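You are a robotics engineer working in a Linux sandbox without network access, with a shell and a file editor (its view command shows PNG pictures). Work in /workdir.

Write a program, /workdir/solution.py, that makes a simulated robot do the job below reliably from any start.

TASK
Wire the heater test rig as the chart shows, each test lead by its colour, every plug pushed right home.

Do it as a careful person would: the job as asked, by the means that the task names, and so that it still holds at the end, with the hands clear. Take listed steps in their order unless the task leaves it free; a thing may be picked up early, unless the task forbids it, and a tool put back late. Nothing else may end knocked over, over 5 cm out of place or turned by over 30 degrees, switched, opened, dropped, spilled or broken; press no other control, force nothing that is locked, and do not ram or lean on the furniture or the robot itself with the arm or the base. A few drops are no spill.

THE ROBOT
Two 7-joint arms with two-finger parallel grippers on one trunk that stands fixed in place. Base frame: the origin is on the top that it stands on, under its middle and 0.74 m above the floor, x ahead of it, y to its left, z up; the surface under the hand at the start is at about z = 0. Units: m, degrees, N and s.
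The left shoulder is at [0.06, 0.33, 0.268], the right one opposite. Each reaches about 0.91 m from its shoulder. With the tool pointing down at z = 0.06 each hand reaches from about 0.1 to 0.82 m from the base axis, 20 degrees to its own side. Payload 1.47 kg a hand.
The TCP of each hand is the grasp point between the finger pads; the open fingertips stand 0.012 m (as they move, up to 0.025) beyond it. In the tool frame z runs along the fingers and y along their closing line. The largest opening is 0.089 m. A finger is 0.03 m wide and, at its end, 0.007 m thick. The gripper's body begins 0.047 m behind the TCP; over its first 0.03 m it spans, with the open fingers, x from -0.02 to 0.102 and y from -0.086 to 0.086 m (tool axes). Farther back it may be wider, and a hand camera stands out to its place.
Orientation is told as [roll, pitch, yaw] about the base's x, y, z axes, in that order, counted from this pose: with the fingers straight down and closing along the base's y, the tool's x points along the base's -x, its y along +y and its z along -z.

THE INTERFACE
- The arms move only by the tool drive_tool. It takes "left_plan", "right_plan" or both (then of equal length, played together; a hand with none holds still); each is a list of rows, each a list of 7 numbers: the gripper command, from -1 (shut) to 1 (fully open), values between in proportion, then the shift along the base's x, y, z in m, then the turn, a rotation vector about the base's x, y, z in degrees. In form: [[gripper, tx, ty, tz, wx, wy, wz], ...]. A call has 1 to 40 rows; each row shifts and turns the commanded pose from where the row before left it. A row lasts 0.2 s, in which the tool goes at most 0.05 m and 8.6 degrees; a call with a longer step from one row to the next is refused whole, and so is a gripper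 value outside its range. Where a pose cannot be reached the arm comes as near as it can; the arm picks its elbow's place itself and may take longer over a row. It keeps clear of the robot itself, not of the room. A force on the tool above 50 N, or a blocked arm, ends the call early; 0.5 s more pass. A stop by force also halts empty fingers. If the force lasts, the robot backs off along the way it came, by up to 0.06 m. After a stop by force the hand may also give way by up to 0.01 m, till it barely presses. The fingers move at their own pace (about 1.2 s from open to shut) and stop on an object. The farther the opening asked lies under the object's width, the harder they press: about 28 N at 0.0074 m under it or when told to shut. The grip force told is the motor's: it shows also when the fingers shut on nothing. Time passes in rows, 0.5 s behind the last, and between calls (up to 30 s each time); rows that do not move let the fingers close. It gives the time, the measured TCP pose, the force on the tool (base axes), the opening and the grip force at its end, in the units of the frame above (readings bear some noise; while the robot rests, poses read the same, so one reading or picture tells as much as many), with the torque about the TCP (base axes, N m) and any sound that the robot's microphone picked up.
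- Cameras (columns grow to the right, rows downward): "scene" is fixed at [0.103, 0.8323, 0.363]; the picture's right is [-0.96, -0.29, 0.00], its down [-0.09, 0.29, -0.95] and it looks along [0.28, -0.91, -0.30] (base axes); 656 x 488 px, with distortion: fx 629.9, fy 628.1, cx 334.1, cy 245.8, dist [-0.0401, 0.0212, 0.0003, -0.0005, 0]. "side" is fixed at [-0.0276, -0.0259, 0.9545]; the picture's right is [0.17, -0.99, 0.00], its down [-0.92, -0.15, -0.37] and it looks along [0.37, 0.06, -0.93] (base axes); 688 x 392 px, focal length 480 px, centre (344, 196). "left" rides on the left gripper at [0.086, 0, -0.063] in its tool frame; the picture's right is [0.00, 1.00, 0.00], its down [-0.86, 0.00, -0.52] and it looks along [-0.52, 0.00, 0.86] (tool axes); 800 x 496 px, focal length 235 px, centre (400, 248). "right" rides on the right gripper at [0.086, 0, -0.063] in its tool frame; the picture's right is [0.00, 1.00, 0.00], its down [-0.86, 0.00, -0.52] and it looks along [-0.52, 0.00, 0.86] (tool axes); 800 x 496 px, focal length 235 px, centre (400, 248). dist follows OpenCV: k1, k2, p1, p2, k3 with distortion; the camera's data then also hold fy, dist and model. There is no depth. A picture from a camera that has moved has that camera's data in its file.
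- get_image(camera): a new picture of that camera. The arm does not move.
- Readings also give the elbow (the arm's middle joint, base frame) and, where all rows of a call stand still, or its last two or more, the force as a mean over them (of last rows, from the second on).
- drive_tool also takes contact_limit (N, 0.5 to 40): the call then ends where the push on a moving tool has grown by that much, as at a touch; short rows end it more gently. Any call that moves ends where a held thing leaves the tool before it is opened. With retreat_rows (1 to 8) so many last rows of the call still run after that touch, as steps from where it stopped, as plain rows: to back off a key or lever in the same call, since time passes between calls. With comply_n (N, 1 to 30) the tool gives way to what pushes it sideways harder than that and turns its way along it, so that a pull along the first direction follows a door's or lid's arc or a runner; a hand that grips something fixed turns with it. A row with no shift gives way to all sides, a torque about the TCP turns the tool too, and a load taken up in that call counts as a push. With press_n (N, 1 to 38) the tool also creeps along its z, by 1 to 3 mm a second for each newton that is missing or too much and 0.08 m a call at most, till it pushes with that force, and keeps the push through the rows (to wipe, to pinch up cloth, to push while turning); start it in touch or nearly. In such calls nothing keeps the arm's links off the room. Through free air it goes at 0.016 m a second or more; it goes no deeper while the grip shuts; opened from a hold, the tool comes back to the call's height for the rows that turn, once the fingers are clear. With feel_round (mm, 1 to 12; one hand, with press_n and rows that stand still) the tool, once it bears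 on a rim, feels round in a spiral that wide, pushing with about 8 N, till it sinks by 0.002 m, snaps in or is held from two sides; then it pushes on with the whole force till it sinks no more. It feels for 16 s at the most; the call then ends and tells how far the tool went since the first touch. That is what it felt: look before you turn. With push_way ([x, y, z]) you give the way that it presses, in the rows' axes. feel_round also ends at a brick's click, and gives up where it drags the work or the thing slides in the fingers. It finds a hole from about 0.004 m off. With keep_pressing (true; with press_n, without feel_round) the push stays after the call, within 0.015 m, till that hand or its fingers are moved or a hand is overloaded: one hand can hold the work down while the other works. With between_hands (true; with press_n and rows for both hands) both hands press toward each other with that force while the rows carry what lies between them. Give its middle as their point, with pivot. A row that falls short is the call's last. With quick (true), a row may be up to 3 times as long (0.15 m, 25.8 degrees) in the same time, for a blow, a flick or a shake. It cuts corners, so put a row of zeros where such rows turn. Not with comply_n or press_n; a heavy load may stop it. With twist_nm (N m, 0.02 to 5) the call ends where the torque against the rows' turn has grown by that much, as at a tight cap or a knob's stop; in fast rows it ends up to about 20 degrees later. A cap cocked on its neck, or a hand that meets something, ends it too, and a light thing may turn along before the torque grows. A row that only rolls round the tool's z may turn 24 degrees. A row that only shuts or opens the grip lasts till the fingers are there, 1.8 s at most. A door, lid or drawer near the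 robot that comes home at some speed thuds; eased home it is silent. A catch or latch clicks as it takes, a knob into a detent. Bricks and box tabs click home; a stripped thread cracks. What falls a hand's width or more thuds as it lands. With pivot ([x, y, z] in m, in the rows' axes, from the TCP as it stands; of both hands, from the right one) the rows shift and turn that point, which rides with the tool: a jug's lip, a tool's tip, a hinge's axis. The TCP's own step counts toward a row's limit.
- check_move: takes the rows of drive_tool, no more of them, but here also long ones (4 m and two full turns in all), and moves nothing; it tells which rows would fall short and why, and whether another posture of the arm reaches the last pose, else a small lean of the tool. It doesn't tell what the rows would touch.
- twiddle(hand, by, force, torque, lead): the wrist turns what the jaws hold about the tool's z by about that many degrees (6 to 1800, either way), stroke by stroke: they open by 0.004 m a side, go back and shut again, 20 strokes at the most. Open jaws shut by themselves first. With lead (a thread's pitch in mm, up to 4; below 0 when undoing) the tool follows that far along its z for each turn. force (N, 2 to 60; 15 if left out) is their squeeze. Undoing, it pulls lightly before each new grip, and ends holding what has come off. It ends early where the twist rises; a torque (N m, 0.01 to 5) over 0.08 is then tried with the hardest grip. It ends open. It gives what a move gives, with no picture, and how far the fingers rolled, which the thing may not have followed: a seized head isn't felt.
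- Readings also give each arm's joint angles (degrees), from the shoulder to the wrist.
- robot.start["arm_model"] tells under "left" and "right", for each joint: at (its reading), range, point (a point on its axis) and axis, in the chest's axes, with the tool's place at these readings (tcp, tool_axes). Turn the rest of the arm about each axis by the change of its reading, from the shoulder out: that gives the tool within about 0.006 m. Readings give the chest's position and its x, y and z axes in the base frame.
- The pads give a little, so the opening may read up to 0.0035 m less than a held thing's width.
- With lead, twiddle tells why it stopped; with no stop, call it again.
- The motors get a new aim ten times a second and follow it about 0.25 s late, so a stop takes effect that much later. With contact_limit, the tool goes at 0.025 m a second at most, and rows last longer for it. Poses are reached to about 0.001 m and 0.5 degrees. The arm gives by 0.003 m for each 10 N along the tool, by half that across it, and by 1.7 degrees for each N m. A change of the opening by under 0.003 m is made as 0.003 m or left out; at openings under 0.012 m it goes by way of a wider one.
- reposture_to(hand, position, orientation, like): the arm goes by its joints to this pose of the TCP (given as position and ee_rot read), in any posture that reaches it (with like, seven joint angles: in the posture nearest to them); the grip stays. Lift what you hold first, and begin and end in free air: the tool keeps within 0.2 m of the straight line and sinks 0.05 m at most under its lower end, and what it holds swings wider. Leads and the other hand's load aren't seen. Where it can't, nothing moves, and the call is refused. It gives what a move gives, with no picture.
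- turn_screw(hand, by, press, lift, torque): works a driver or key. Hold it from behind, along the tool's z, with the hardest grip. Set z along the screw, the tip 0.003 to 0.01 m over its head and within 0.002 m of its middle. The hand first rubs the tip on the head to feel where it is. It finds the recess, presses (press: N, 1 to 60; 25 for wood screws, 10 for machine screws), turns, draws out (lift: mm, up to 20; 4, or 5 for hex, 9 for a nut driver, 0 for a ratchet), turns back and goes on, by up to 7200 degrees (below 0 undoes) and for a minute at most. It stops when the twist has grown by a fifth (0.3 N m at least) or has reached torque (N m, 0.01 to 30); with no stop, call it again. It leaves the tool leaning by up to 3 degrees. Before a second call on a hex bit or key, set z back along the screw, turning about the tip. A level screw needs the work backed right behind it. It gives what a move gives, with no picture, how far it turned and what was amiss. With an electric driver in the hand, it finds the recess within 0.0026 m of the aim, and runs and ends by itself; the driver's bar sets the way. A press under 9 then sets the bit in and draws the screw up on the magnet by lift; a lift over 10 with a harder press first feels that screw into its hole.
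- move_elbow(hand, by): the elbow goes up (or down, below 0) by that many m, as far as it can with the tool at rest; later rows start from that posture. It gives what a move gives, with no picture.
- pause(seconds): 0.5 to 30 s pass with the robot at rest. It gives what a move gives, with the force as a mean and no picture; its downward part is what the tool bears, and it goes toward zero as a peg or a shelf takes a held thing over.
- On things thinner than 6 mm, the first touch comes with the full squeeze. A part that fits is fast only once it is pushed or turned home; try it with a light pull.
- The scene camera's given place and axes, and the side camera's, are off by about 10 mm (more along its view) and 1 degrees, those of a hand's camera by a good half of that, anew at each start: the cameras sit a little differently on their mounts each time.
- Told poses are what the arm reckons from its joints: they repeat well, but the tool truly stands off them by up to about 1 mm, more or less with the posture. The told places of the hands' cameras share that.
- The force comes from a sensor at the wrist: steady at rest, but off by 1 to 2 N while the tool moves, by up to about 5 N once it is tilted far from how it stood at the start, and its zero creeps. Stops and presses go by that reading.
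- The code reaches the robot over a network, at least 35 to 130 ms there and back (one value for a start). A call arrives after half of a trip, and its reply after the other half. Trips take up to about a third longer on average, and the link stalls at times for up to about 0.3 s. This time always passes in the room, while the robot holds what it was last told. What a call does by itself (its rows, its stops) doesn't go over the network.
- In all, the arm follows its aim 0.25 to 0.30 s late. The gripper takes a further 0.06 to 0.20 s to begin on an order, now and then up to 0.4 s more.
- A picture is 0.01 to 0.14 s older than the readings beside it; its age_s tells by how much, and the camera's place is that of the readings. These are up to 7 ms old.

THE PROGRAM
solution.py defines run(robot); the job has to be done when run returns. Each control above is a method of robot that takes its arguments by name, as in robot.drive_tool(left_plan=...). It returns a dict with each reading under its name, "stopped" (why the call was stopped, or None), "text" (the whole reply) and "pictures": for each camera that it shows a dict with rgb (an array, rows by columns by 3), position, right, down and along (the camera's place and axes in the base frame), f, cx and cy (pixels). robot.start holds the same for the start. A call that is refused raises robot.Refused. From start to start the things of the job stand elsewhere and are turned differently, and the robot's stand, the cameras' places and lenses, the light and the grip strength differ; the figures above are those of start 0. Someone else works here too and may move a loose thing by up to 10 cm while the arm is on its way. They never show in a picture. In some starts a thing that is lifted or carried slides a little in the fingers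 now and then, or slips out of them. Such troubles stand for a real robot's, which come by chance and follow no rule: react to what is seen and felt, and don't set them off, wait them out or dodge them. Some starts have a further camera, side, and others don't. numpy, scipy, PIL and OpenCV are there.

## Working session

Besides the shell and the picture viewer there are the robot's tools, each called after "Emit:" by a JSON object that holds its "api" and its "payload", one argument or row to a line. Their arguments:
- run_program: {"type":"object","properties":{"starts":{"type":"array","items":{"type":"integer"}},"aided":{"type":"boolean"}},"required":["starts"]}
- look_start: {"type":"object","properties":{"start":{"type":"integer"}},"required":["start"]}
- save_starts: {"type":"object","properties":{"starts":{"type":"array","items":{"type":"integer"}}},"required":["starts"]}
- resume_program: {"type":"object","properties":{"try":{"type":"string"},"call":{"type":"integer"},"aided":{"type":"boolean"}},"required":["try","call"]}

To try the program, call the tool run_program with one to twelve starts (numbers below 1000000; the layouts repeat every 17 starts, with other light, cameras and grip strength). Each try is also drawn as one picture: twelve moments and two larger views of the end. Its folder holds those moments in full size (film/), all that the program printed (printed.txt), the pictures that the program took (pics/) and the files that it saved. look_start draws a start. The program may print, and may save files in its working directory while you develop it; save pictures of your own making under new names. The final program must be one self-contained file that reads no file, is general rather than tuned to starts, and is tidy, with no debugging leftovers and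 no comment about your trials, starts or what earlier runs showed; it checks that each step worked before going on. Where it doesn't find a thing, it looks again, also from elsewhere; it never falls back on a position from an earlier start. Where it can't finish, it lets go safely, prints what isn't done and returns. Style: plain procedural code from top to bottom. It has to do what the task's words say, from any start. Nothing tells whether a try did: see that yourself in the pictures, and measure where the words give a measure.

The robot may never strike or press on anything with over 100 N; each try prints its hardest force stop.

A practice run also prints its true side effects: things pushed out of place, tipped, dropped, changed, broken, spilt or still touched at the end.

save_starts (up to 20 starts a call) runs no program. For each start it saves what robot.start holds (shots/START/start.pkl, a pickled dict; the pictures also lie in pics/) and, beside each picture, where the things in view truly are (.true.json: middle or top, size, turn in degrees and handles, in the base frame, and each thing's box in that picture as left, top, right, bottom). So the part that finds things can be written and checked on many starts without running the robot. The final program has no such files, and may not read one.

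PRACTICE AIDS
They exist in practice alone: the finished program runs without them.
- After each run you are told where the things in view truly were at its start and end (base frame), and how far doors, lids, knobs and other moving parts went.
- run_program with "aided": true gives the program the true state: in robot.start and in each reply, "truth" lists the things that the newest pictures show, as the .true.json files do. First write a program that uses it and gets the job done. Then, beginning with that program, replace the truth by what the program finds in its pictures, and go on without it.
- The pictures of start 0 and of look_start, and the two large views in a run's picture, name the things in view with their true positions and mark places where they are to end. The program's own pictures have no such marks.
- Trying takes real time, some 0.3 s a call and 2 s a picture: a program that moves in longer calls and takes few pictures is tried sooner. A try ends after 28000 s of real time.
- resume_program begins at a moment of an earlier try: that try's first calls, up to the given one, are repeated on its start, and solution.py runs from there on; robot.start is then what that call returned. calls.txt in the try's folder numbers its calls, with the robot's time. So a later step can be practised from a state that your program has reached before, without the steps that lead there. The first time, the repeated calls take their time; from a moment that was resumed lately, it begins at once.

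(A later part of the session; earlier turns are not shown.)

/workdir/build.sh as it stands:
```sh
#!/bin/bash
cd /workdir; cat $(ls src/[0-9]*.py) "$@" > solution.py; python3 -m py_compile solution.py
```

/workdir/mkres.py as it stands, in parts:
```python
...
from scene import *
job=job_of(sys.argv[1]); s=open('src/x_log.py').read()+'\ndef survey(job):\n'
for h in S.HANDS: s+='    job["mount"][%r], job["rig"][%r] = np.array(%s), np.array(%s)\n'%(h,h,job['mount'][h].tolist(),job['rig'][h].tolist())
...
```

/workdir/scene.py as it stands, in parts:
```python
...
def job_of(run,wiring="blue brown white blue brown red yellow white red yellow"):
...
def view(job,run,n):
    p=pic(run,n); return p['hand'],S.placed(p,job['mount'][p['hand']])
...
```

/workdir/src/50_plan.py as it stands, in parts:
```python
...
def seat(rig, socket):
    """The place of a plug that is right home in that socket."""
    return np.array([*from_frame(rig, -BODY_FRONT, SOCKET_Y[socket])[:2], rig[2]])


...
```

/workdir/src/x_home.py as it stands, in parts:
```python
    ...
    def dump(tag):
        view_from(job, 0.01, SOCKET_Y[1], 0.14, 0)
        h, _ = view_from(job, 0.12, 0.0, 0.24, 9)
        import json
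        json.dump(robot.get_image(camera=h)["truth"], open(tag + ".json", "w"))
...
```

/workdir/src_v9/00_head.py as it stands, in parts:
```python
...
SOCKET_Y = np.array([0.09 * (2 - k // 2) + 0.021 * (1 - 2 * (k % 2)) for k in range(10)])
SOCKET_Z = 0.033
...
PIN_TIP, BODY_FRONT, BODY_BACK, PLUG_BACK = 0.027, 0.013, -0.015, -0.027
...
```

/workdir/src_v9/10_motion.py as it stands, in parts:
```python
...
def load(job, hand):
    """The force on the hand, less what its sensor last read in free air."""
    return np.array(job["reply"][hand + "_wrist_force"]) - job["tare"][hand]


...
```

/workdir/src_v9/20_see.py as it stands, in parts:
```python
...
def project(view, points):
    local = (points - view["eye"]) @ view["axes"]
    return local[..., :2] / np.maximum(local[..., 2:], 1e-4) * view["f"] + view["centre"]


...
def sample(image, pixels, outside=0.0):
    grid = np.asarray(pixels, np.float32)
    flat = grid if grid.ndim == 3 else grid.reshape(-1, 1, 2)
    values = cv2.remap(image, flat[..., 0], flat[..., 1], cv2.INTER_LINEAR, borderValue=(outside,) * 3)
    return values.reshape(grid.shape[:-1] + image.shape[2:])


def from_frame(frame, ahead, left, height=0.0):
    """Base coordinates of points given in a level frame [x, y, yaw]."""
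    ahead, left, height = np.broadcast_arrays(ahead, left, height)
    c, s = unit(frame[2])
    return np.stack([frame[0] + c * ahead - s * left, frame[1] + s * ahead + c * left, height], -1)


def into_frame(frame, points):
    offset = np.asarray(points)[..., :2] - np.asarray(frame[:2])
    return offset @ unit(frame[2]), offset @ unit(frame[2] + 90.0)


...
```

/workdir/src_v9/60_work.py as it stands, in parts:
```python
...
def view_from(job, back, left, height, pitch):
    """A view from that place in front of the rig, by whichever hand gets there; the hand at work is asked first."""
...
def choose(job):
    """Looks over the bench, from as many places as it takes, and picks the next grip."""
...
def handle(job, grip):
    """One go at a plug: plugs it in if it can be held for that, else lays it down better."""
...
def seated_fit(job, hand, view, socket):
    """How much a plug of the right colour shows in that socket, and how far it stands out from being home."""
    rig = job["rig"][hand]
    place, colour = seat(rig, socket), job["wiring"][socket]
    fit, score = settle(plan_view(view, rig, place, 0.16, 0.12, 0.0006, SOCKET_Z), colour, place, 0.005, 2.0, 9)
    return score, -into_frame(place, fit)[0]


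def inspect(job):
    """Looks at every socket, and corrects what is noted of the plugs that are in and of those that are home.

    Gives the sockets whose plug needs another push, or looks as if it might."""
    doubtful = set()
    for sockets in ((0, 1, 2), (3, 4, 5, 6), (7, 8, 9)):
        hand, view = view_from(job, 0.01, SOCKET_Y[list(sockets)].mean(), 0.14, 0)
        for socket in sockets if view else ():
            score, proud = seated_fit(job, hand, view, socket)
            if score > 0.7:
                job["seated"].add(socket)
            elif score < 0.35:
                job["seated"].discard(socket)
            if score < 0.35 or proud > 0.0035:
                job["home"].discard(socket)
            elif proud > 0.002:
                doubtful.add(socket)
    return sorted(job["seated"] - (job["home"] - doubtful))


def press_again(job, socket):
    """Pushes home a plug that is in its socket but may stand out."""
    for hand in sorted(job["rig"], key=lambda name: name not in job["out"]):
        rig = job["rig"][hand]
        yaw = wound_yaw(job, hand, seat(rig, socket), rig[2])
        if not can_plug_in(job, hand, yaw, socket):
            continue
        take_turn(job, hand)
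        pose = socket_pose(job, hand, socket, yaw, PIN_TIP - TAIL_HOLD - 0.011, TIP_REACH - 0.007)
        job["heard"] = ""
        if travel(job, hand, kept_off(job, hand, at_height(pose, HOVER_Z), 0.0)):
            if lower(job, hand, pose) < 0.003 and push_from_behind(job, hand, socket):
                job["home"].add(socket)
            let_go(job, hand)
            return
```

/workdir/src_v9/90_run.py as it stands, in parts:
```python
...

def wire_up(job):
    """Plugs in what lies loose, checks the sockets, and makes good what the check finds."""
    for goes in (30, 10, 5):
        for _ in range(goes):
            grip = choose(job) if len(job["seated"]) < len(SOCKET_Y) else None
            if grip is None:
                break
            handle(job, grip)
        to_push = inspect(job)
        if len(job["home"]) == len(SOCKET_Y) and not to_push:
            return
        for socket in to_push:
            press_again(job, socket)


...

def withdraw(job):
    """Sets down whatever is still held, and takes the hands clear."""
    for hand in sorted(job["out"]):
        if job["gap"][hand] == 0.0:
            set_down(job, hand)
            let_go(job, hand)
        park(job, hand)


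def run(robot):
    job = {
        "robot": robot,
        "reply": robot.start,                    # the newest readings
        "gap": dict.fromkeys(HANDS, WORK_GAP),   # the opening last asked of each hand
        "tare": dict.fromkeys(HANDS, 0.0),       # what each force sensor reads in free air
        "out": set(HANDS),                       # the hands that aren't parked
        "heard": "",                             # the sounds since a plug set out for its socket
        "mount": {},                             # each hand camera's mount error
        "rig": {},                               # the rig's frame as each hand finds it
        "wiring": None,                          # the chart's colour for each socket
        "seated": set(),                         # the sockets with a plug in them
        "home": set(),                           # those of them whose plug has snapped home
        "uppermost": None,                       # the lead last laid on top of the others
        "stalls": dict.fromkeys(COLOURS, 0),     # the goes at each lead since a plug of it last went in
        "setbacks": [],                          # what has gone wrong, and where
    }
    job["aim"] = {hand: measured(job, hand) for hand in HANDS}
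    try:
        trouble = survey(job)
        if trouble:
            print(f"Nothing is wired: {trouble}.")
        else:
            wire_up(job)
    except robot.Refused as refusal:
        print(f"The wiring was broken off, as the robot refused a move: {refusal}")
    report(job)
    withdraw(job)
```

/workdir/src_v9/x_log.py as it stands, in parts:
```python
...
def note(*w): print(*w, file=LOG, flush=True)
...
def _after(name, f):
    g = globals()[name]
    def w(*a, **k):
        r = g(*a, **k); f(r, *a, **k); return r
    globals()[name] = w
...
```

```bash
cd /workdir && cat > t_views.py <<'E'
import sys,glob,pickle,numpy as np, scene, solution as S
from multiprocessing import Pool
def one(d):
    run=d.split('/')[-1]
    try:
        job=scene.job_of(run)
        ns=sorted(int(f.split('/')[-1].split('_')[0]) for f in glob.glob(d+'/pics/*.json'))[-3:]
        out=[]
        for n,socks in zip(ns,((0,1,2),(3,4,5,6),(7,8,9))):
            h,v=scene.view(job,run,n)
            out.append((run,job['rig'][h],v,socks))
        return out
    except Exception as e:
        print(run,e); return []
if __name__=='__main__':
    ds=sorted(sum([glob.glob('runs/%s*'%a) for a in sys.argv[2:]],[]))
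    with Pool(2) as p: R=sum(p.map(one,ds),[])
    pickle.dump(R,open(sys.argv[1],'wb')); print(len(R))
E
python3 t_views.py insp.pkl 040 041 042 043 044 045
cat > t_tail.py <<'E'
import pickle,numpy as np,cv2,solution as S
from PIL import Image
R=pickle.load(open('insp.pkl','rb'))
rows=[]
for i in range(len(R)-3*19,len(R),3*3):
    t=[]
    for run,rig,v,socks in R[i:i+3]:
        for k in socks:
            x,y=np.mgrid[-0.052:0.006:0.0004,-0.012:0.012:0.0002]
            t.append(S.sample(v['rgb'],S.project(v,S.from_frame(rig,x,y+S.SOCKET_Y[k],0.032))))
    rows.append(np.hstack(t))
Image.fromarray(np.vstack(rows)).save('v/a.png')
for run,rig,v,socks in R[-57:]: print(run[-4:],np.round(np.array([*S.into_frame(rig,v['eye']),v['eye'][2]])-[0,S.SOCKET_Y[list(socks)].mean(),0],2),end=' ' if 9 not in socks else '\n')
E
python3 t_tail.py
```

```text
138
8500 [-0.1  -0.01  0.2 ] 8500 [-0.1  -0.01  0.2 ] 8500 [-0.1  -0.01  0.2 ]
8501 [-0.1   0.01  0.22] 8501 [-0.1   0.01  0.22] 8501 [-0.1 -0.   0.2]
8502 [-0.1   0.    0.21] 8502 [-0.1   0.01  0.21] 8502 [-0.1   0.01  0.21]
8503 [-0.09  0.01  0.2 ] 8503 [-0.09  0.01  0.2 ] 8503 [-0.08  0.01  0.2 ]
8504 [-0.1  0.   0.2] 8504 [-0.1  0.   0.2] 8504 [-0.1  0.   0.2]
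8505 [-0.1  -0.    0.21] 8505 [-0.1  -0.    0.21] 8505 [-0.1  -0.    0.21]
8506 [-0.1  -0.    0.21] 8506 [-0.1  -0.    0.21] 8506 [-0.1  -0.    0.21]
8507 [-0.1  0.   0.2] 8507 [-0.1  0.   0.2] 8507 [-0.1  0.   0.2]
8508 [-0.1   0.    0.21] 8508 [-0.1   0.    0.21] 8508 [-0.1   0.    0.21]
8509 [-0.09 -0.    0.2 ] 8509 [-0.09  0.    0.2 ] 8509 [-0.09 -0.    0.2 ]
8510 [-0.09 -0.01  0.19] 8510 [-0.09 -0.01  0.19] 8510 [-0.09 -0.01  0.19]
8511 [-0.09 -0.    0.21] 8511 [-0.1  -0.    0.21] 8511 [-0.1  -0.    0.21]
8512 [-0.1  0.   0.2] 8512 [-0.1  0.   0.2] 8512 [-0.1  0.   0.2]
8513 [-0.09  0.01  0.2 ] 8513 [-0.09  0.01  0.2 ] 8513 [-0.09  0.01  0.2 ]
8514 [-0.09  0.    0.2 ] 8514 [-0.09  0.01  0.2 ] 8514 [-0.09  0.01  0.2 ]
8515 [-0.09 -0.    0.19] 8515 [-0.09 -0.    0.19] 8515 [-0.09 -0.    0.19]
8516 [-0.1  -0.    0.21] 8516 [-0.1  -0.    0.21] 8516 [-0.1  -0.    0.21]
8527 [-0.1  -0.    0.21] 8527 [-0.1   0.    0.21] 8527 [-0.1   0.    0.21]
8532 [-0.09 -0.01  0.2 ] 8532 [-0.09 -0.01  0.2 ] 8532 [-0.09 -0.01  0.2 ]
```

View /workdir/v/a.png

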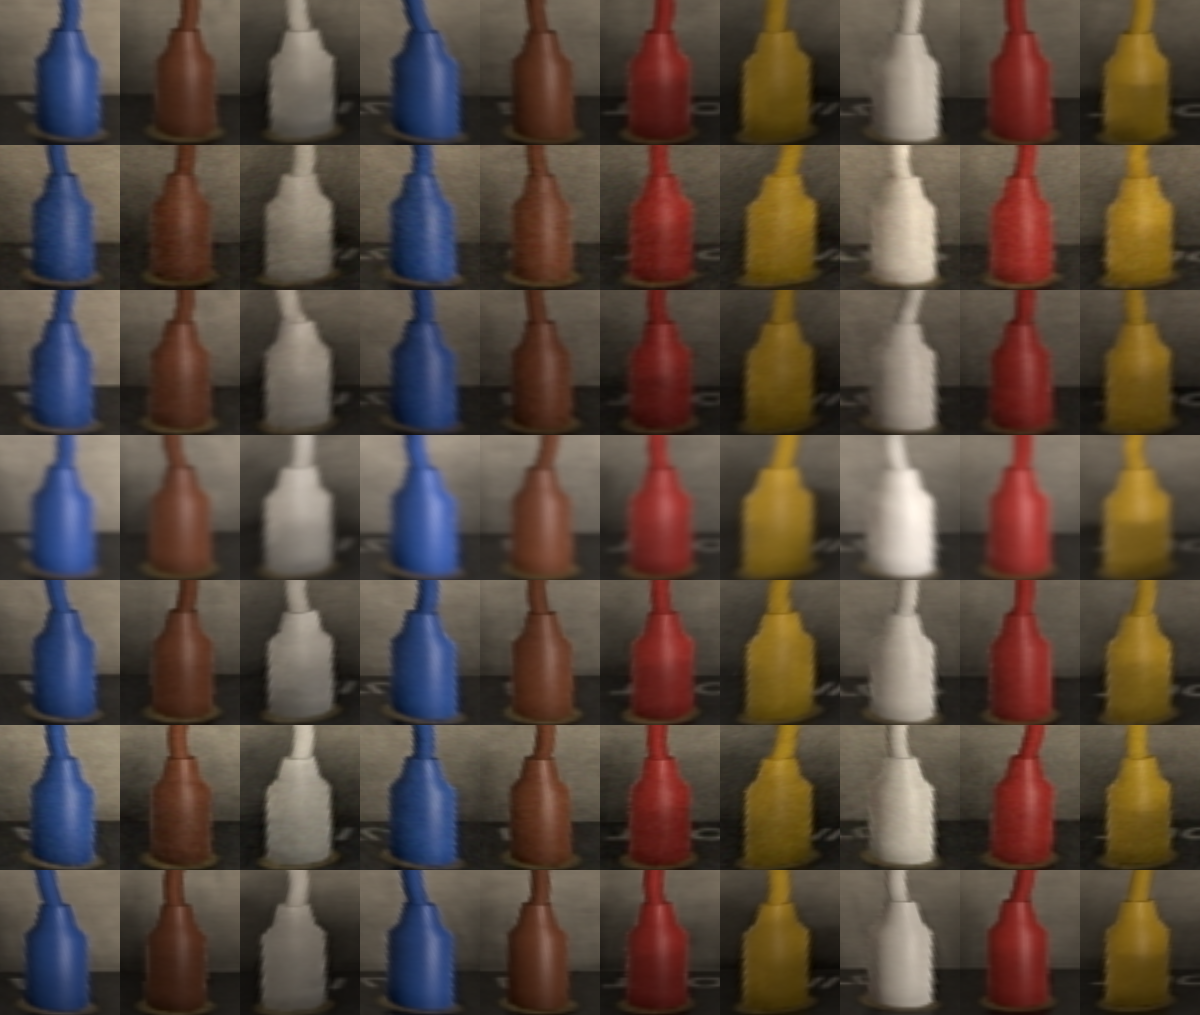

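```bash
cd /workdir && cat > t_tail.py <<'E'
import pickle,sys,numpy as np,cv2,solution as S
from scipy import ndimage
np.set_printoptions(precision=1,suppress=True,linewidth=200,formatter={'float':'{:5.1f}'.format})
R=pickle.load(open('insp.pkl','rb'))
def strip(rig,v,k,ys,outs):
    return S.sample(v['rgb'].astype(np.float32),S.project(v,S.from_frame(rig,-0.040-outs[:,None],S.SOCKET_Y[k]+ys,0.033)))
outs=np.arange(-0.005,0.008,0.0001)
def line(rig,v,k):
    p=np.log(strip(rig,v,k,np.linspace(-0.0015,0.0015,7),outs).max(-1)+5).mean(1)
    return ndimage.gaussian_filter1d(p-p.mean(),6,order=2)
def step(rig,v,k):
    a=strip(rig,v,k,np.linspace(-0.0045,0.0045,19),outs)
    p=a.mean(1); d=p[:40].mean(0)-p[-40:].mean(0)
    return ndimage.gaussian_filter1d(-p@d/(d@d),7,order=1)
def corner(rig,v,k):
    ys=np.arange(-0.007,0.00701,0.0002)
    a=strip(rig,v,k,ys,outs)
    g=np.linalg.norm(ndimage.gaussian_filter(a,(7,2,0),order=(1,0,0)),axis=-1)
    return g[:,(abs(ys)>0.002)&(abs(ys)<0.004)].mean(1)
def width(rig,v,k):
    ys=np.arange(-0.006,0.00601,0.0002)
    a=strip(rig,v,k,ys,outs)
    g=np.linalg.norm(ndimage.gaussian_filter(a,(1,1.5,0),order=(0,1,0)),axis=-1)**2
    w=sum((g[:,m]@ys[m])/g[:,m].sum(1)*s for m,s in((ys>0.001,1),(ys<-0.001,-1)))
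    return ndimage.gaussian_filter1d(-w,8,order=1)
names=[r[0] for r in R[::3]]
for f in (line,step,corner,width):
    M=np.array([1000*outs[25+f(rig,v,k)[25:-25].argmax()] for run,rig,v,ks in R for k in ks]).reshape(-1,10)
    D=M-np.median(M,1)[:,None]
    print(f.__name__,'\n median',np.median(M,0),'\n mad   ',1.5*np.median(abs(D-np.median(D,0)),0),'\n max   ',D.max(0),'\n min   ',D.min(0),'\n run medians',np.percentile(np.median(M,1),[0,10,50,90,100]))
    print(' ',[(names[i][-4:],k,round(D[i,k],1)) for i,k in np.argwhere(D>0.65).tolist()][:40].__str__().replace('np.float64',''))
E
python3 t_tail.py
```

```text
Traceback (most recent call last):
  File "/workdir/t_tail.py", line 28, in <module>
    M=np.array([1000*outs[25+f(rig,v,k)[25:-25].argmax()] for run,rig,v,ks in R for k in ks]).reshape(-1,10)
                             ~^^^^^^^^^
  File "/workdir/t_tail.py", line 9, in line
    p=np.log(strip(rig,v,k,np.linspace(-0.0015,0.0015,7),outs).max(-1)+5).mean(1)
             ~~~~~^^^^^^^^^^^^^^^^^^^^^^^^^^^^^^^^^^^^^^^^^^^^
  File "/workdir/t_tail.py", line 6, in strip
    return S.sample(v['rgb'].astype(np.float32),S.project(v,S.from_frame(rig,-0.040-outs[:,None],S.SOCKET_Y[k]+ys,0.033)))
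                                                            ~~~~~~~~~~~~^^^^^^^^^^^^^^^^^^^^^^^^^^^^^^^^^^^^^^^^^^^^^^^^
  File "/workdir/solution.py", line 346, in from_frame
    c, s = unit(frame[2])
                ~~~~~^^^
TypeError: 'NoneType' object is not subscriptable
```

```bash
cd /workdir && sed -i "s|^R=pickle.load(open('insp.pkl','rb'))|R=pickle.load(open('insp.pkl','rb')); bad={r[0] for r in R if r[1] is None}; R=[r for r in R if r[0] not in bad]; print(bad)|" t_tail.py && python3 t_tail.py
```

```text
{'040_start5115'}
line 
 median [ -0.3  -0.3  -0.5  -0.5  -0.5  -0.5  -0.5  -0.6  -0.5  -0.6] 
 mad    [  0.6   0.6   0.4   0.2   0.2   0.2   0.3   0.4   0.4   0.5] 
 max    [  2.0   1.3   1.1   2.8   5.0   0.5   4.5   1.1   1.3   1.2] 
 min    [ -1.2  -0.9  -1.0  -0.4  -0.5  -0.3  -0.8  -1.1  -1.0  -1.1] 
 run medians [ -1.1  -0.8  -0.5  -0.2   0.3]
  [('6801', 7, (0.9)), ('6801', 8, (1.3)), ('6801', 9, (1.1)), ('6805', 0, (0.7)), ('6810', 0, (0.9)), ('6810', 1, (0.7)), ('6811', 0, (0.7)), ('6811', 1, (0.7)), ('6812', 0, (0.8)), ('6812', 1, (1.0)), ('6812', 3, (1.0)), ('6832', 3, (2.8)), ('6804', 0, (0.7)), ('6804', 1, (0.7)), ('6806', 9, (0.7)), ('6808', 0, (2.0)), ('6809', 0, (1.0)), ('6809', 1, (0.7)), ('6866', 4, (5.0)), ('6866', 8, (0.9)), ('6866', 9, (0.9)), ('6821', 0, (1.4)), ('6821', 1, (1.2)), ('6821', 2, (1.1)), ('6822', 7, (0.8)), ('8500', 0, (0.8)), ('8500', 1, (0.9)), ('8502', 6, (1.6)), ('8503', 6, (4.5)), ('8504', 0, (1.4)), ('8504', 1, (1.3)), ('8504', 2, (1.0)), ('8508', 7, (0.7)), ('8511', 1, (1.0)), ('8512', 1, (0.8)), ('8512', 7, (0.8)), ('8514', 1, (0.7)), ('8532', 7, (1.1)), ('8532', 8, (1.2)), ('8532', 9, (1.2))]
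step 
 median [  0.4   0.5  -1.0   0.3   0.4   0.3  -1.1  -1.1   0.3  -1.0] 
 mad    [  0.5   0.5   0.4   0.3   0.2   0.2   0.4   0.5   0.4   0.8] 
 max    [  2.1   1.7  -0.2   1.2   6.1   1.1   0.0   0.1   1.5   0.7] 
 min    [ -0.4  -0.4  -1.7  -0.2   0.0  -0.6  -1.6  -2.2  -0.5  -2.0] 
 run medians [ -0.7  -0.4   0.1   0.4   0.8]
  [('6801', 8, (1.4)), ('6805', 0, (0.8)), ('6805', 1, (0.8)), ('6810', 0, (1.2)), ('6810', 1, (1.3)), ('6810', 4, (0.9)), ('6810', 5, (0.7)), ('6811', 0, (0.7)), ('6811', 1, (0.7)), ('6811', 9, (0.7)), ('6812', 0, (0.8)), ('6812', 1, (0.9)), ('6812', 3, (0.7)), ('6804', 0, (0.7)), ('6804', 1, (1.0)), ('6804', 4, (0.9)), ('6806', 4, (0.7)), ('6806', 8, (0.9)), ('6808', 0, (2.1)), ('6809', 0, (1.2)), ('6809', 1, (1.3)), ('6813', 0, (0.8)), ('6813', 1, (0.8)), ('6866', 4, (6.1)), ('6866', 8, (1.5)), ('6818', 3, (1.2)), ('6818', 4, (1.4)), ('6818', 5, (1.1)), ('6818', 8, (0.9)), ('6820', 4, (0.7)), ('6820', 5, (0.7)), ('6821', 0, (1.6)), ('6821', 1, (1.7)), ('6844', 3, (0.7)), ('6844', 4, (0.9)), ('6844', 8, (1.1)), ('8500', 0, (1.2)), ('8500', 1, (1.2)), ('8501', 4, (0.9)), ('8502', 0, (0.8))]
corner 
 median [  0.2   0.3  -0.6   0.2   0.2   0.3  -0.9  -0.9   0.2  -1.0] 
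 mad    [  0.5   0.4   0.5   0.2   0.2   0.2   0.2   0.8   0.6   0.6] 
 max    [  2.0   1.4   0.4   1.2   1.2   1.0  -0.1   0.3   1.4   0.1] 
 min    [ -0.6  -0.6  -1.4  -0.2  -0.1  -0.1  -1.9  -2.1  -1.0  -1.9] 
 run medians [ -0.6  -0.5   0.0   0.3   0.7]
  [('6801', 8, (1.4)), ('6802', 5, (0.7)), ('6802', 8, (0.7)), ('6805', 0, (1.0)), ('6805', 1, (0.9)), ('6810', 0, (0.9)), ('6810', 1, (0.8)), ('6812', 0, (0.8)), ('6812', 1, (0.7)), ('6827', 0, (0.7)), ('6849', 0, (0.7)), ('6849', 1, (1.0)), ('6849', 5, (1.0)), ('6804', 1, (0.8)), ('6804', 4, (0.7)), ('6806', 8, (1.1)), ('6808', 0, (2.0)), ('6809', 0, (0.8)), ('6809', 1, (0.9)), ('6866', 4, (1.0)), ('6866', 8, (1.3)), ('6814', 5, (0.7)), ('6818', 3, (1.2)), ('6818', 4, (1.2)), ('6818', 5, (1.0)), ('6820', 5, (0.7)), ('6821', 0, (1.3)), ('6821', 1, (1.4)), ('6822', 5, (0.9)), ('6844', 3, (0.8)), ('6844', 4, (0.7)), ('6844', 5, (0.7)), ('6844', 8, (1.1)), ('8500', 1, (0.8)), ('8501', 4, (1.0)), ('8501', 8, (0.8)), ('8504', 0, (1.2)), ('8504', 1, (1.3)), ('8507', 8, (0.8)), ('8508', 8, (0.8))]
width 
 median [  0.3   0.4  -0.2   0.1   0.3   0.2  -0.4  -0.4   0.1  -0.6] 
 mad    [  0.5   0.5   0.3   0.2   0.2   0.3   0.2   0.7   0.7   0.5] 
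 max    [  5.8   1.3   0.5   0.9   3.8   0.7  -0.1   5.3   2.3   0.5] 
 min    [ -1.0  -1.1  -1.3  -0.6  -0.3  -0.2  -1.7  -2.0  -2.2  -2.4] 
 run medians [ -0.5  -0.4   0.0   0.4   0.9]
  [('6801', 8, (1.3)), ('6802', 5, (0.7)), ('6805', 0, (0.9)), ('6805', 1, (0.9)), ('6810', 0, (0.7)), ('6811', 1, (0.7)), ('6812', 0, (0.9)), ('6812', 1, (0.9)), ('6812', 3, (0.7)), ('6815', 1, (0.7)), ('6849', 8, (2.3)), ('6803', 8, (0.8)), ('6804', 1, (0.7)), ('6804', 4, (0.7)), ('6806', 8, (1.0)), ('6808', 0, (1.8)), ('6809', 0, (0.9)), ('6809', 1, (1.1)), ('6816', 0, (0.9)), ('6816', 1, (0.9)), ('6816', 3, (0.7)), ('6816', 4, (0.7)), ('6866', 4, (3.8)), ('6866', 8, (0.9)), ('6818', 3, (0.9)), ('6818', 4, (0.7)), ('6821', 0, (1.5)), ('6821', 1, (1.3)), ('6821', 7, (2.2)), ('6844', 4, (0.9)), ('6844', 8, (1.2)), ('8500', 1, (0.8)), ('8501', 4, (0.9)), ('8501', 8, (0.7)), ('8504', 0, (1.2)), ('8504', 1, (1.1)), ('8504', 7, (5.3)), ('8505', 1, (0.7)), ('8507', 8, (0.7)), ('8508', 0, (0.7))]
```

```bash
cd /workdir && python3 - <<'E'
s=open('t_tail.py').read()
s=s[:s.index('names=')]+'''
def both(rig,v,k):
    a,b=line(rig,v,k),corner(rig,v,k)
    return np.maximum(a,0)*ndimage.gaussian_filter1d(b,8)**2
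for f in (line,corner,both):
    D=[];N=[]
    for run,rig,v,ks in R:
        al=range(max(ks[0]-1,0),min(ks[-1]+2,10))
        m={k:1000*outs[25+f(rig,v,k)[25:-25].argmax()] for k in al}
        ref=np.median(list(m.values()))
        for k in ks: D.append(m[k]-ref); N.append((run[-4:],k))
    D=np.array(D); M=D.reshape(-1,10)
    print(f.__name__,'\\n median',np.median(M,0),'\\n mad   ',1.5*np.median(abs(M-np.median(M,0)),0),'\\n min   ',M.min(0))
    print(' ',' '.join('%s/%d:%.1f'%(*N[i],D[i]) for i in np.flatnonzero(D>0.5)[:50]))
'''
open('t_tail.py','w').write(s)
E
python3 t_tail.py
```

```text
{'040_start5115'}
line 
 median [  0.1   0.1  -0.2   0.1   0.0   0.1   0.0  -0.1   0.1  -0.1] 
 mad    [  0.2   0.2   0.2   0.2   0.2   0.2   0.2   0.2   0.2   0.2] 
 min    [ -0.2  -0.4  -0.7  -0.4  -0.5  -0.5  -0.6  -0.5  -0.3  -0.4]
  6810/4:0.5 6812/3:1.1 6832/3:2.9 6849/8:0.6 6804/4:0.5 6808/0:1.6 6808/5:0.6 6866/4:5.1 6814/5:0.5 6821/6:0.5 6822/7:0.8 6844/4:0.6 8502/6:1.7 8503/6:4.3 8508/7:0.5 8512/3:0.7 8512/7:1.3 8514/1:1.2
corner 
 median [  0.2   0.2  -0.7   0.4   0.4   0.5  -0.7   0.0   1.1   0.0] 
 mad    [  0.2   0.3   0.3   0.2   0.2   0.2   0.2   0.2   0.3   0.2] 
 min    [ -0.2  -0.2  -1.3   0.0   0.0   0.0  -1.6  -1.0  -0.3  -0.8]
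  6800/3:0.7 6800/5:0.7 6800/8:1.1 6801/3:0.9 6801/5:0.8 6801/8:0.8 6802/3:0.6 6802/5:0.9 6802/8:1.4 6805/3:0.7 6805/5:0.7 6805/8:0.9 6807/8:1.1 6810/0:0.5 6810/4:0.8 6810/5:0.9 6810/8:1.1 6811/0:0.6 6811/1:0.5 6811/4:0.7 6811/5:0.7 6811/8:1.3 6812/0:0.8 6812/1:0.7 6812/3:0.9 6812/8:1.4 6815/3:0.6 6815/5:0.6 6815/8:1.1 6827/5:0.7 6832/1:0.6 6832/8:1.1 6849/0:0.5 6849/1:0.8 6849/3:0.5 6849/4:0.7 6849/5:1.2 6803/5:0.6 6803/8:1.1 6804/3:0.8 6804/4:1.0 6804/8:0.8 6806/3:0.6 6806/5:0.6 6806/8:1.3 6808/0:1.3 6808/5:0.8 6808/8:1.3 6809/4:0.5 6809/5:0.5
both 
 median [  0.1   0.1  -0.2   0.1   0.2   0.1  -0.1  -0.1   0.2  -0.1] 
 mad    [  0.2   0.2   0.2   0.2   0.2   0.2   0.2   0.2   0.2   0.1] 
 min    [ -0.2  -0.3  -0.7  -0.2  -0.3  -0.3  -0.6  -0.4  -0.1  -0.4]
  6802/8:0.5 6810/4:0.6 6810/8:0.5 6812/3:1.1 6832/3:0.5 6804/4:0.6 6808/0:1.7 6808/5:0.7 6814/5:0.5 6822/5:0.6 6822/7:0.8 6844/4:0.6 8501/4:0.5 8502/6:1.4 8502/8:0.5 8503/3:0.6 8505/4:0.6 8512/3:0.7 8514/1:1.3
```

```bash
cd /workdir && python3 - <<'E'
import pickle,numpy as np,solution as S
from PIL import Image,ImageDraw
R=pickle.load(open('insp.pkl','rb'))
L=[('6812',3),('6808',0),('6822',7),('8512',3),('8502',6),('6832',3),('6866',4),('8503',6)]
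W=Image.new('RGB',(1400,4*240))
for i,(n,k) in enumerate(L):
    run,rig,v,ks=[r for r in R if r[0].endswith(n) and k in r[3]][0]
    x,y=np.mgrid[-0.064:0.008:0.0003,0.07:-0.07:-0.0002]
    im=Image.fromarray(S.sample(v['rgb'],S.project(v,S.from_frame(rig,x,y+S.SOCKET_Y[k],0.033))))
    ImageDraw.Draw(im).text((4,4),'%s/%d'%(n,k),fill=(0,255,0))
    W.paste(im,(700*(i%2),240*(i//2)))
W.save('v/a.png')
E
```

```text
(no output)
```

View /workdir/v/a.png

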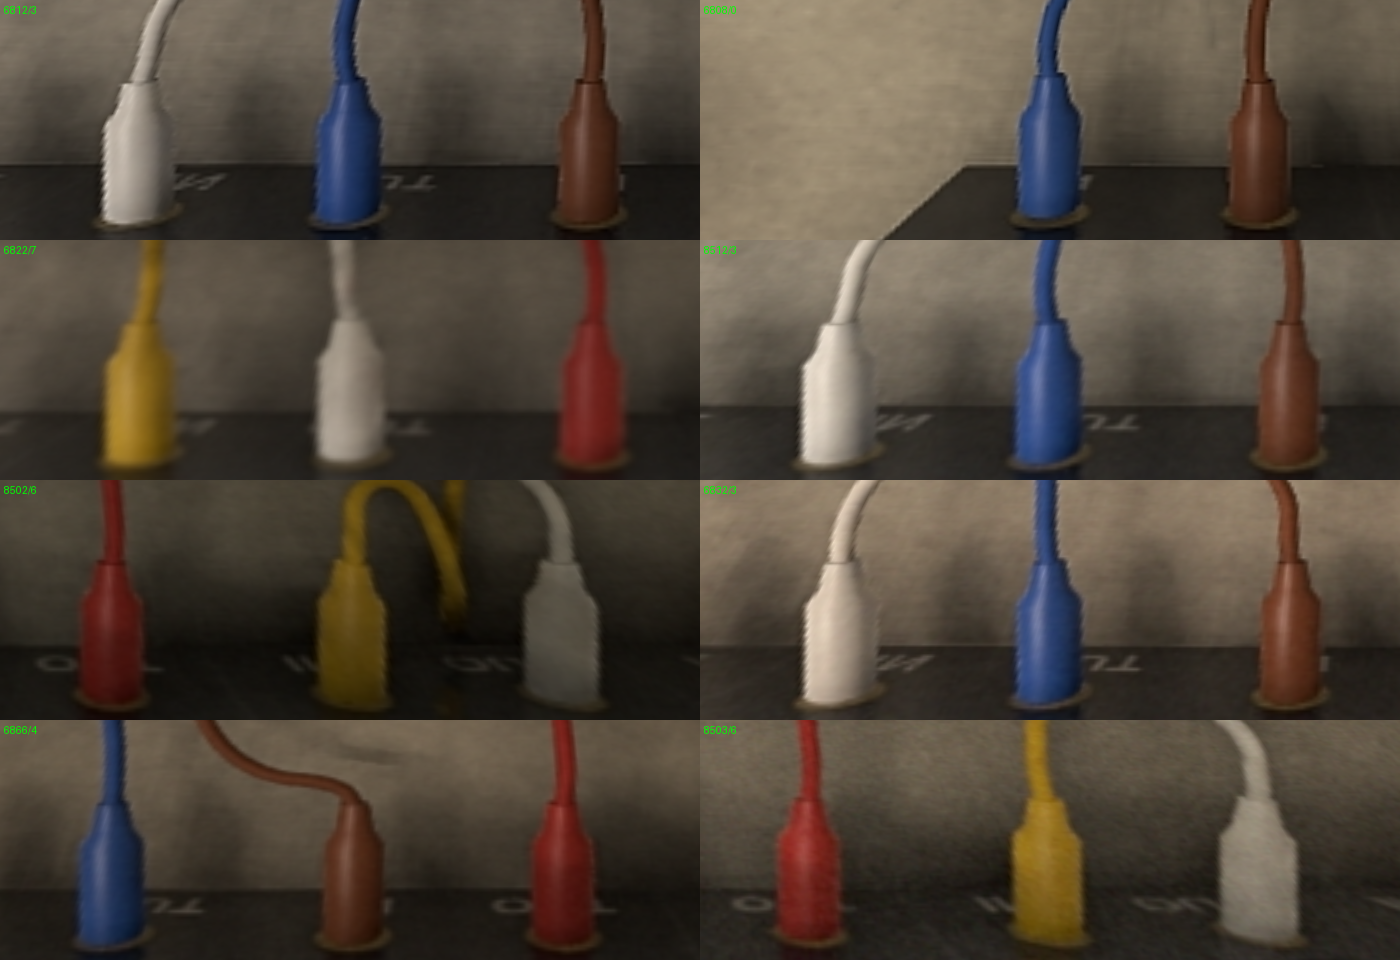

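```bash
cd /workdir && python3 - <<'E'
import glob,re,numpy as np
def blocks(f):
    L=open(f).read().split('\n'); sock=None; out=[]
    for i,l in enumerate(L):
        if l.startswith('close'): sock=l.split()[2]
        if l.startswith('fly'): sock=l.split()[1]
        if l.startswith('press') and 'True' in l:
            j=i-1
            while j>i-30 and ' snap' not in L[j]: j-=1
            out.append((sock,l,L[j-1:i]))
    return out
short=lambda l: re.sub(r' el .* q \[[^]]*\]','',l)[:115]
for n,k in (('6808','0'),('6812','3'),('6822','7')):
    for s,l,b in blocks(glob.glob('runs/04[0-3]*%s/log.txt'%n)[0]):
        if s==k: print(n,s,l); print('\n'.join(map(short,b)))
from collections import Counter
C=Counter()
for f in glob.glob('runs/04[0-3]*/log.txt'):
    for s,l,b in blocks(f): C[l.split()[1],len(b)-3]+=1
print(sorted(C.items()))
E
```

```text
6808 0 press 22.0 True
   742.1 l 2 [0.3378, 0.1052, 0.0517] [0.3, -0.2, -10.4] F [-20.1, 3.9, 3.8] gap 0.0115   
   744.7 l 10 [0.3378, 0.1052, 0.0516] [0.2, -0.4, -10.4] F [-19.8, 1.3, 0.8] gap 0.0115  snap 
   747.4 l 10 [0.3378, 0.1051, 0.0516] [0.2, -0.4, -10.3] F [-26.5, 3.7, 2.8] gap 0.0115   
   748.7 l 3 [0.3378, 0.1051, 0.0516] [0.0, -0.4, -10.2] F [-5.4, -0.2, -0.8] gap 0.0115   
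6812 3 press 22.0 True
   265.9 r 2 [0.3702, 0.0335, 0.0502] [-2.5, 4.7, -7.6] F [-15.5, 1.8, 1.8] gap 0.0115   
   268.6 r 10 [0.3741, 0.0333, 0.0506] [-2.6, 4.6, -7.8] F [-15.7, 1.0, 2.2] gap 0.0115  snap 
   271.3 r 10 [0.3753, 0.0331, 0.0505] [-2.6, 4.7, -7.8] F [-17.4, 2.4, 2.7] gap 0.0115   
   274.0 r 10 [0.3754, 0.0332, 0.0506] [-2.7, 4.9, -7.7] F [-22.2, 2.5, 2.8] gap 0.0115   
   275.5 r 4 [0.3753, 0.0327, 0.0504] [0.0, 4.6, -8.4] F [0.5, 1.1, -1.5] gap 0.0115   
6822 7 press 22.0 True
   165.7 r 2 [0.4122, -0.1181, 0.0524] [-0.6, 0.0, 14.6] F [-15.5, -4.2, 1.4] gap 0.0115   
   168.3 r 10 [0.4128, -0.1182, 0.0522] [-0.6, -0.2, 14.5] F [-19.9, -4.5, 1.2] gap 0.0115  snap 
   171.0 r 10 [0.4128, -0.1182, 0.0522] [-0.7, -0.2, 14.5] F [-28.0, -8.5, 4.2] gap 0.0115   
   172.4 r 4 [0.4128, -0.1182, 0.0522] [-0.1, -0.2, 14.3] F [0.9, 0.9, -3.6] gap 0.0115   
[(('22.0', 1), 31), (('22.0', 2), 50), (('22.0', 3), 56), (('22.0', 4), 41), (('22.0', 5), 34), (('22.0', 6), 12), (('22.0', 7), 8), (('22.0', 8), 9), (('22.0', 9), 3), (('38.0', 2), 2), (('38.0', 3), 1), (('38.0', 4), 2), (('38.0', 5), 6), (('38.0', 6), 5), (('38.0', 7), 3), (('38.0', 8), 2), (('38.0', 9), 1)]
```

```bash
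cd /workdir && python3 - <<'E'
p='src/60_work.py'; s=open(p).read()
a=s.index('def inspect(job):'); b=s.index('def press_again')
s=s[:a]+'''def tail_end(job, hand, view, socket):
    """How far behind its place a seated plug's tail seems to end, at a dark line between two corners."""
    outs, lefts = np.arange(-0.005, 0.008, 0.0001), np.arange(-0.005, 0.0051, 0.0002)
    points = from_frame(seat(job["rig"][hand], socket), PLUG_BACK - outs[:, None], lefts, SOCKET_Z)
    strip = sample(view["rgb"].astype(np.float32), project(view, points))
    light = np.log(strip[:, np.abs(lefts) < 0.0017].max(-1) + 5.0).mean(1)
    line = ndimage.gaussian_filter1d(light - light.mean(), 6.0, order=2)
    edges = np.linalg.norm(ndimage.gaussian_filter(strip, (7.0, 2.0, 0.0), order=(1, 0, 0)), axis=-1)
    corners = ndimage.gaussian_filter1d(edges[:, np.abs(np.abs(lefts) - 0.003) < 0.0009].mean(1), 8.0)
    return outs[25 + (line * corners ** 2)[25:-25].argmax()]


def inspect(job, slack):
    """Looks at every socket, and corrects what is noted of the plugs that are in and of those that are home.

    A plug can snap in and yet stop a little short; it then stands out from its neighbours by more than the slack."""
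    for sockets in ([0, 1, 2], [3, 4, 5, 6], [7, 8, 9]):
        hand, view = view_from(job, 0.01, SOCKET_Y[sockets].mean(), 0.14, 0)
        if view is None:
            continue
        for socket in sockets:
            score, out = seated_fit(job, hand, view, socket)
            if score > 0.7:
                job["seated"].add(socket)
            elif score < 0.35:
                job["seated"].discard(socket)
            if score < 0.35 or out > 0.0035:
                job["home"].discard(socket)
        ends = {k: tail_end(job, hand, view, k) for k in job["seated"] if sockets[0] - 1 <= k <= sockets[-1] + 1}
        job["proud"] -= set(sockets)
        job["proud"] |= {k for k in sockets if k in ends and ends[k] > np.median(list(ends.values())) + slack}


'''+s[b:]
open(p,'w').write(s)
p='src/90_run.py'; s=open(p).read()
a=s.index('def wire_up(job):'); b=s.index('def withdraw')
s=s[:a]+'''def unfinished(job):
    """The sockets whose plug isn't known to be right home."""
    return set(range(len(SOCKET_Y))) - (job["home"] - job["proud"])


def wire_up(job):
    """Plugs in what lies loose, checks the sockets, and makes good what the check finds."""
    for goes, slack in ((30, 0.00055), (10, 0.00075), (5, 0.001)):
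        for _ in range(goes):
            grip = choose(job) if len(job["seated"]) < len(SOCKET_Y) else None
            if grip is None:
                break
            handle(job, grip)
        inspect(job, slack)
        if not unfinished(job):
            return
        for socket in sorted(job["seated"] & unfinished(job)):
            press_again(job, socket)
    inspect(job, slack)


def report(job):
    """Prints each plug that isn't known to be right home."""
    for socket, colour in enumerate(job["wiring"] or []):
        if socket in unfinished(job):
            state = "may not be right home in" if socket in job["seated"] else "is still missing from"
            print(f"Not done: the {colour} plug {state} socket {socket + 1} from the left.")


'''+s[b:]
s=s.replace('''        "home": set(),                           # those of them whose plug has snapped home
''','''        "home": set(),                           # those of them whose plug has snapped in
        "proud": set(),                          # those of them whose plug was seen to stand out
''')
open(p,'w').write(s)
s=open('src/x_log.py').read()
s+='''_after("tail_end", lambda r, job, hand, view, k: note("tail", k, "%.1f" % (r * 1000)))
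_after("inspect", lambda r, job, slack: note("PROUD", sorted(job["proud"]), "unfinished", sorted(unfinished(job))))
'''
open('src/x_log.py','w').write(s)
E
./build.sh && python3 lint.py; python3 - <<'E'
import pickle,numpy as np,solution as S
R=pickle.load(open('insp.pkl','rb')); D=[]
for run,rig,v,ks in R:
    if rig is None: continue
    job={'rig':{'h':rig}}
    e={k:S.tail_end(job,'h',v,k) for k in range(10) if ks[0]-1<=k<=ks[-1]+1}
    for k in ks:
        d=1000*(e[k]-np.median(list(e.values()))); D.append(d)
        if d>0.55: print(run[-4:],k,round(d,2),end='; ')
print(len(D),np.percentile(D,[0,5,50,95]))
E
```

```text
unused top {'run'}
blank runs 0 lines 1451
6810 4 0.6; 6812 3 1.1; 6804 4 0.6; 6808 0 1.65; 6808 5 0.65; 6814 5 0.55; 6822 5 0.55; 6822 7 0.75; 6844 4 0.6; 8502 6 1.35; 8503 3 0.6; 8505 4 0.55; 8512 3 0.7; 8514 1 1.25; 450 [-0.75   -0.3275  0.      0.4   ]
```

```bash
cd /workdir && cat > src/x_all.py <<'E'
_after("inspect", lambda r, job, slack: job["proud"].update(job["seated"] if slack < 0.0006 else ()))
E
./build.sh src/x_log.py src/x_all.py; tail -3 solution.py | cut -c1-140
```

```text
_after("tail_end", lambda r, job, hand, view, k: note("tail", k, "%.1f" % (r * 1000)))
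_after("inspect", lambda r, job, slack: note("PROUD", sorted(job["proud"]), "unfinished", sorted(unfinished(job))))
_after("inspect", lambda r, job, slack: job["proud"].update(job["seated"] if slack < 0.0006 else ()))
```

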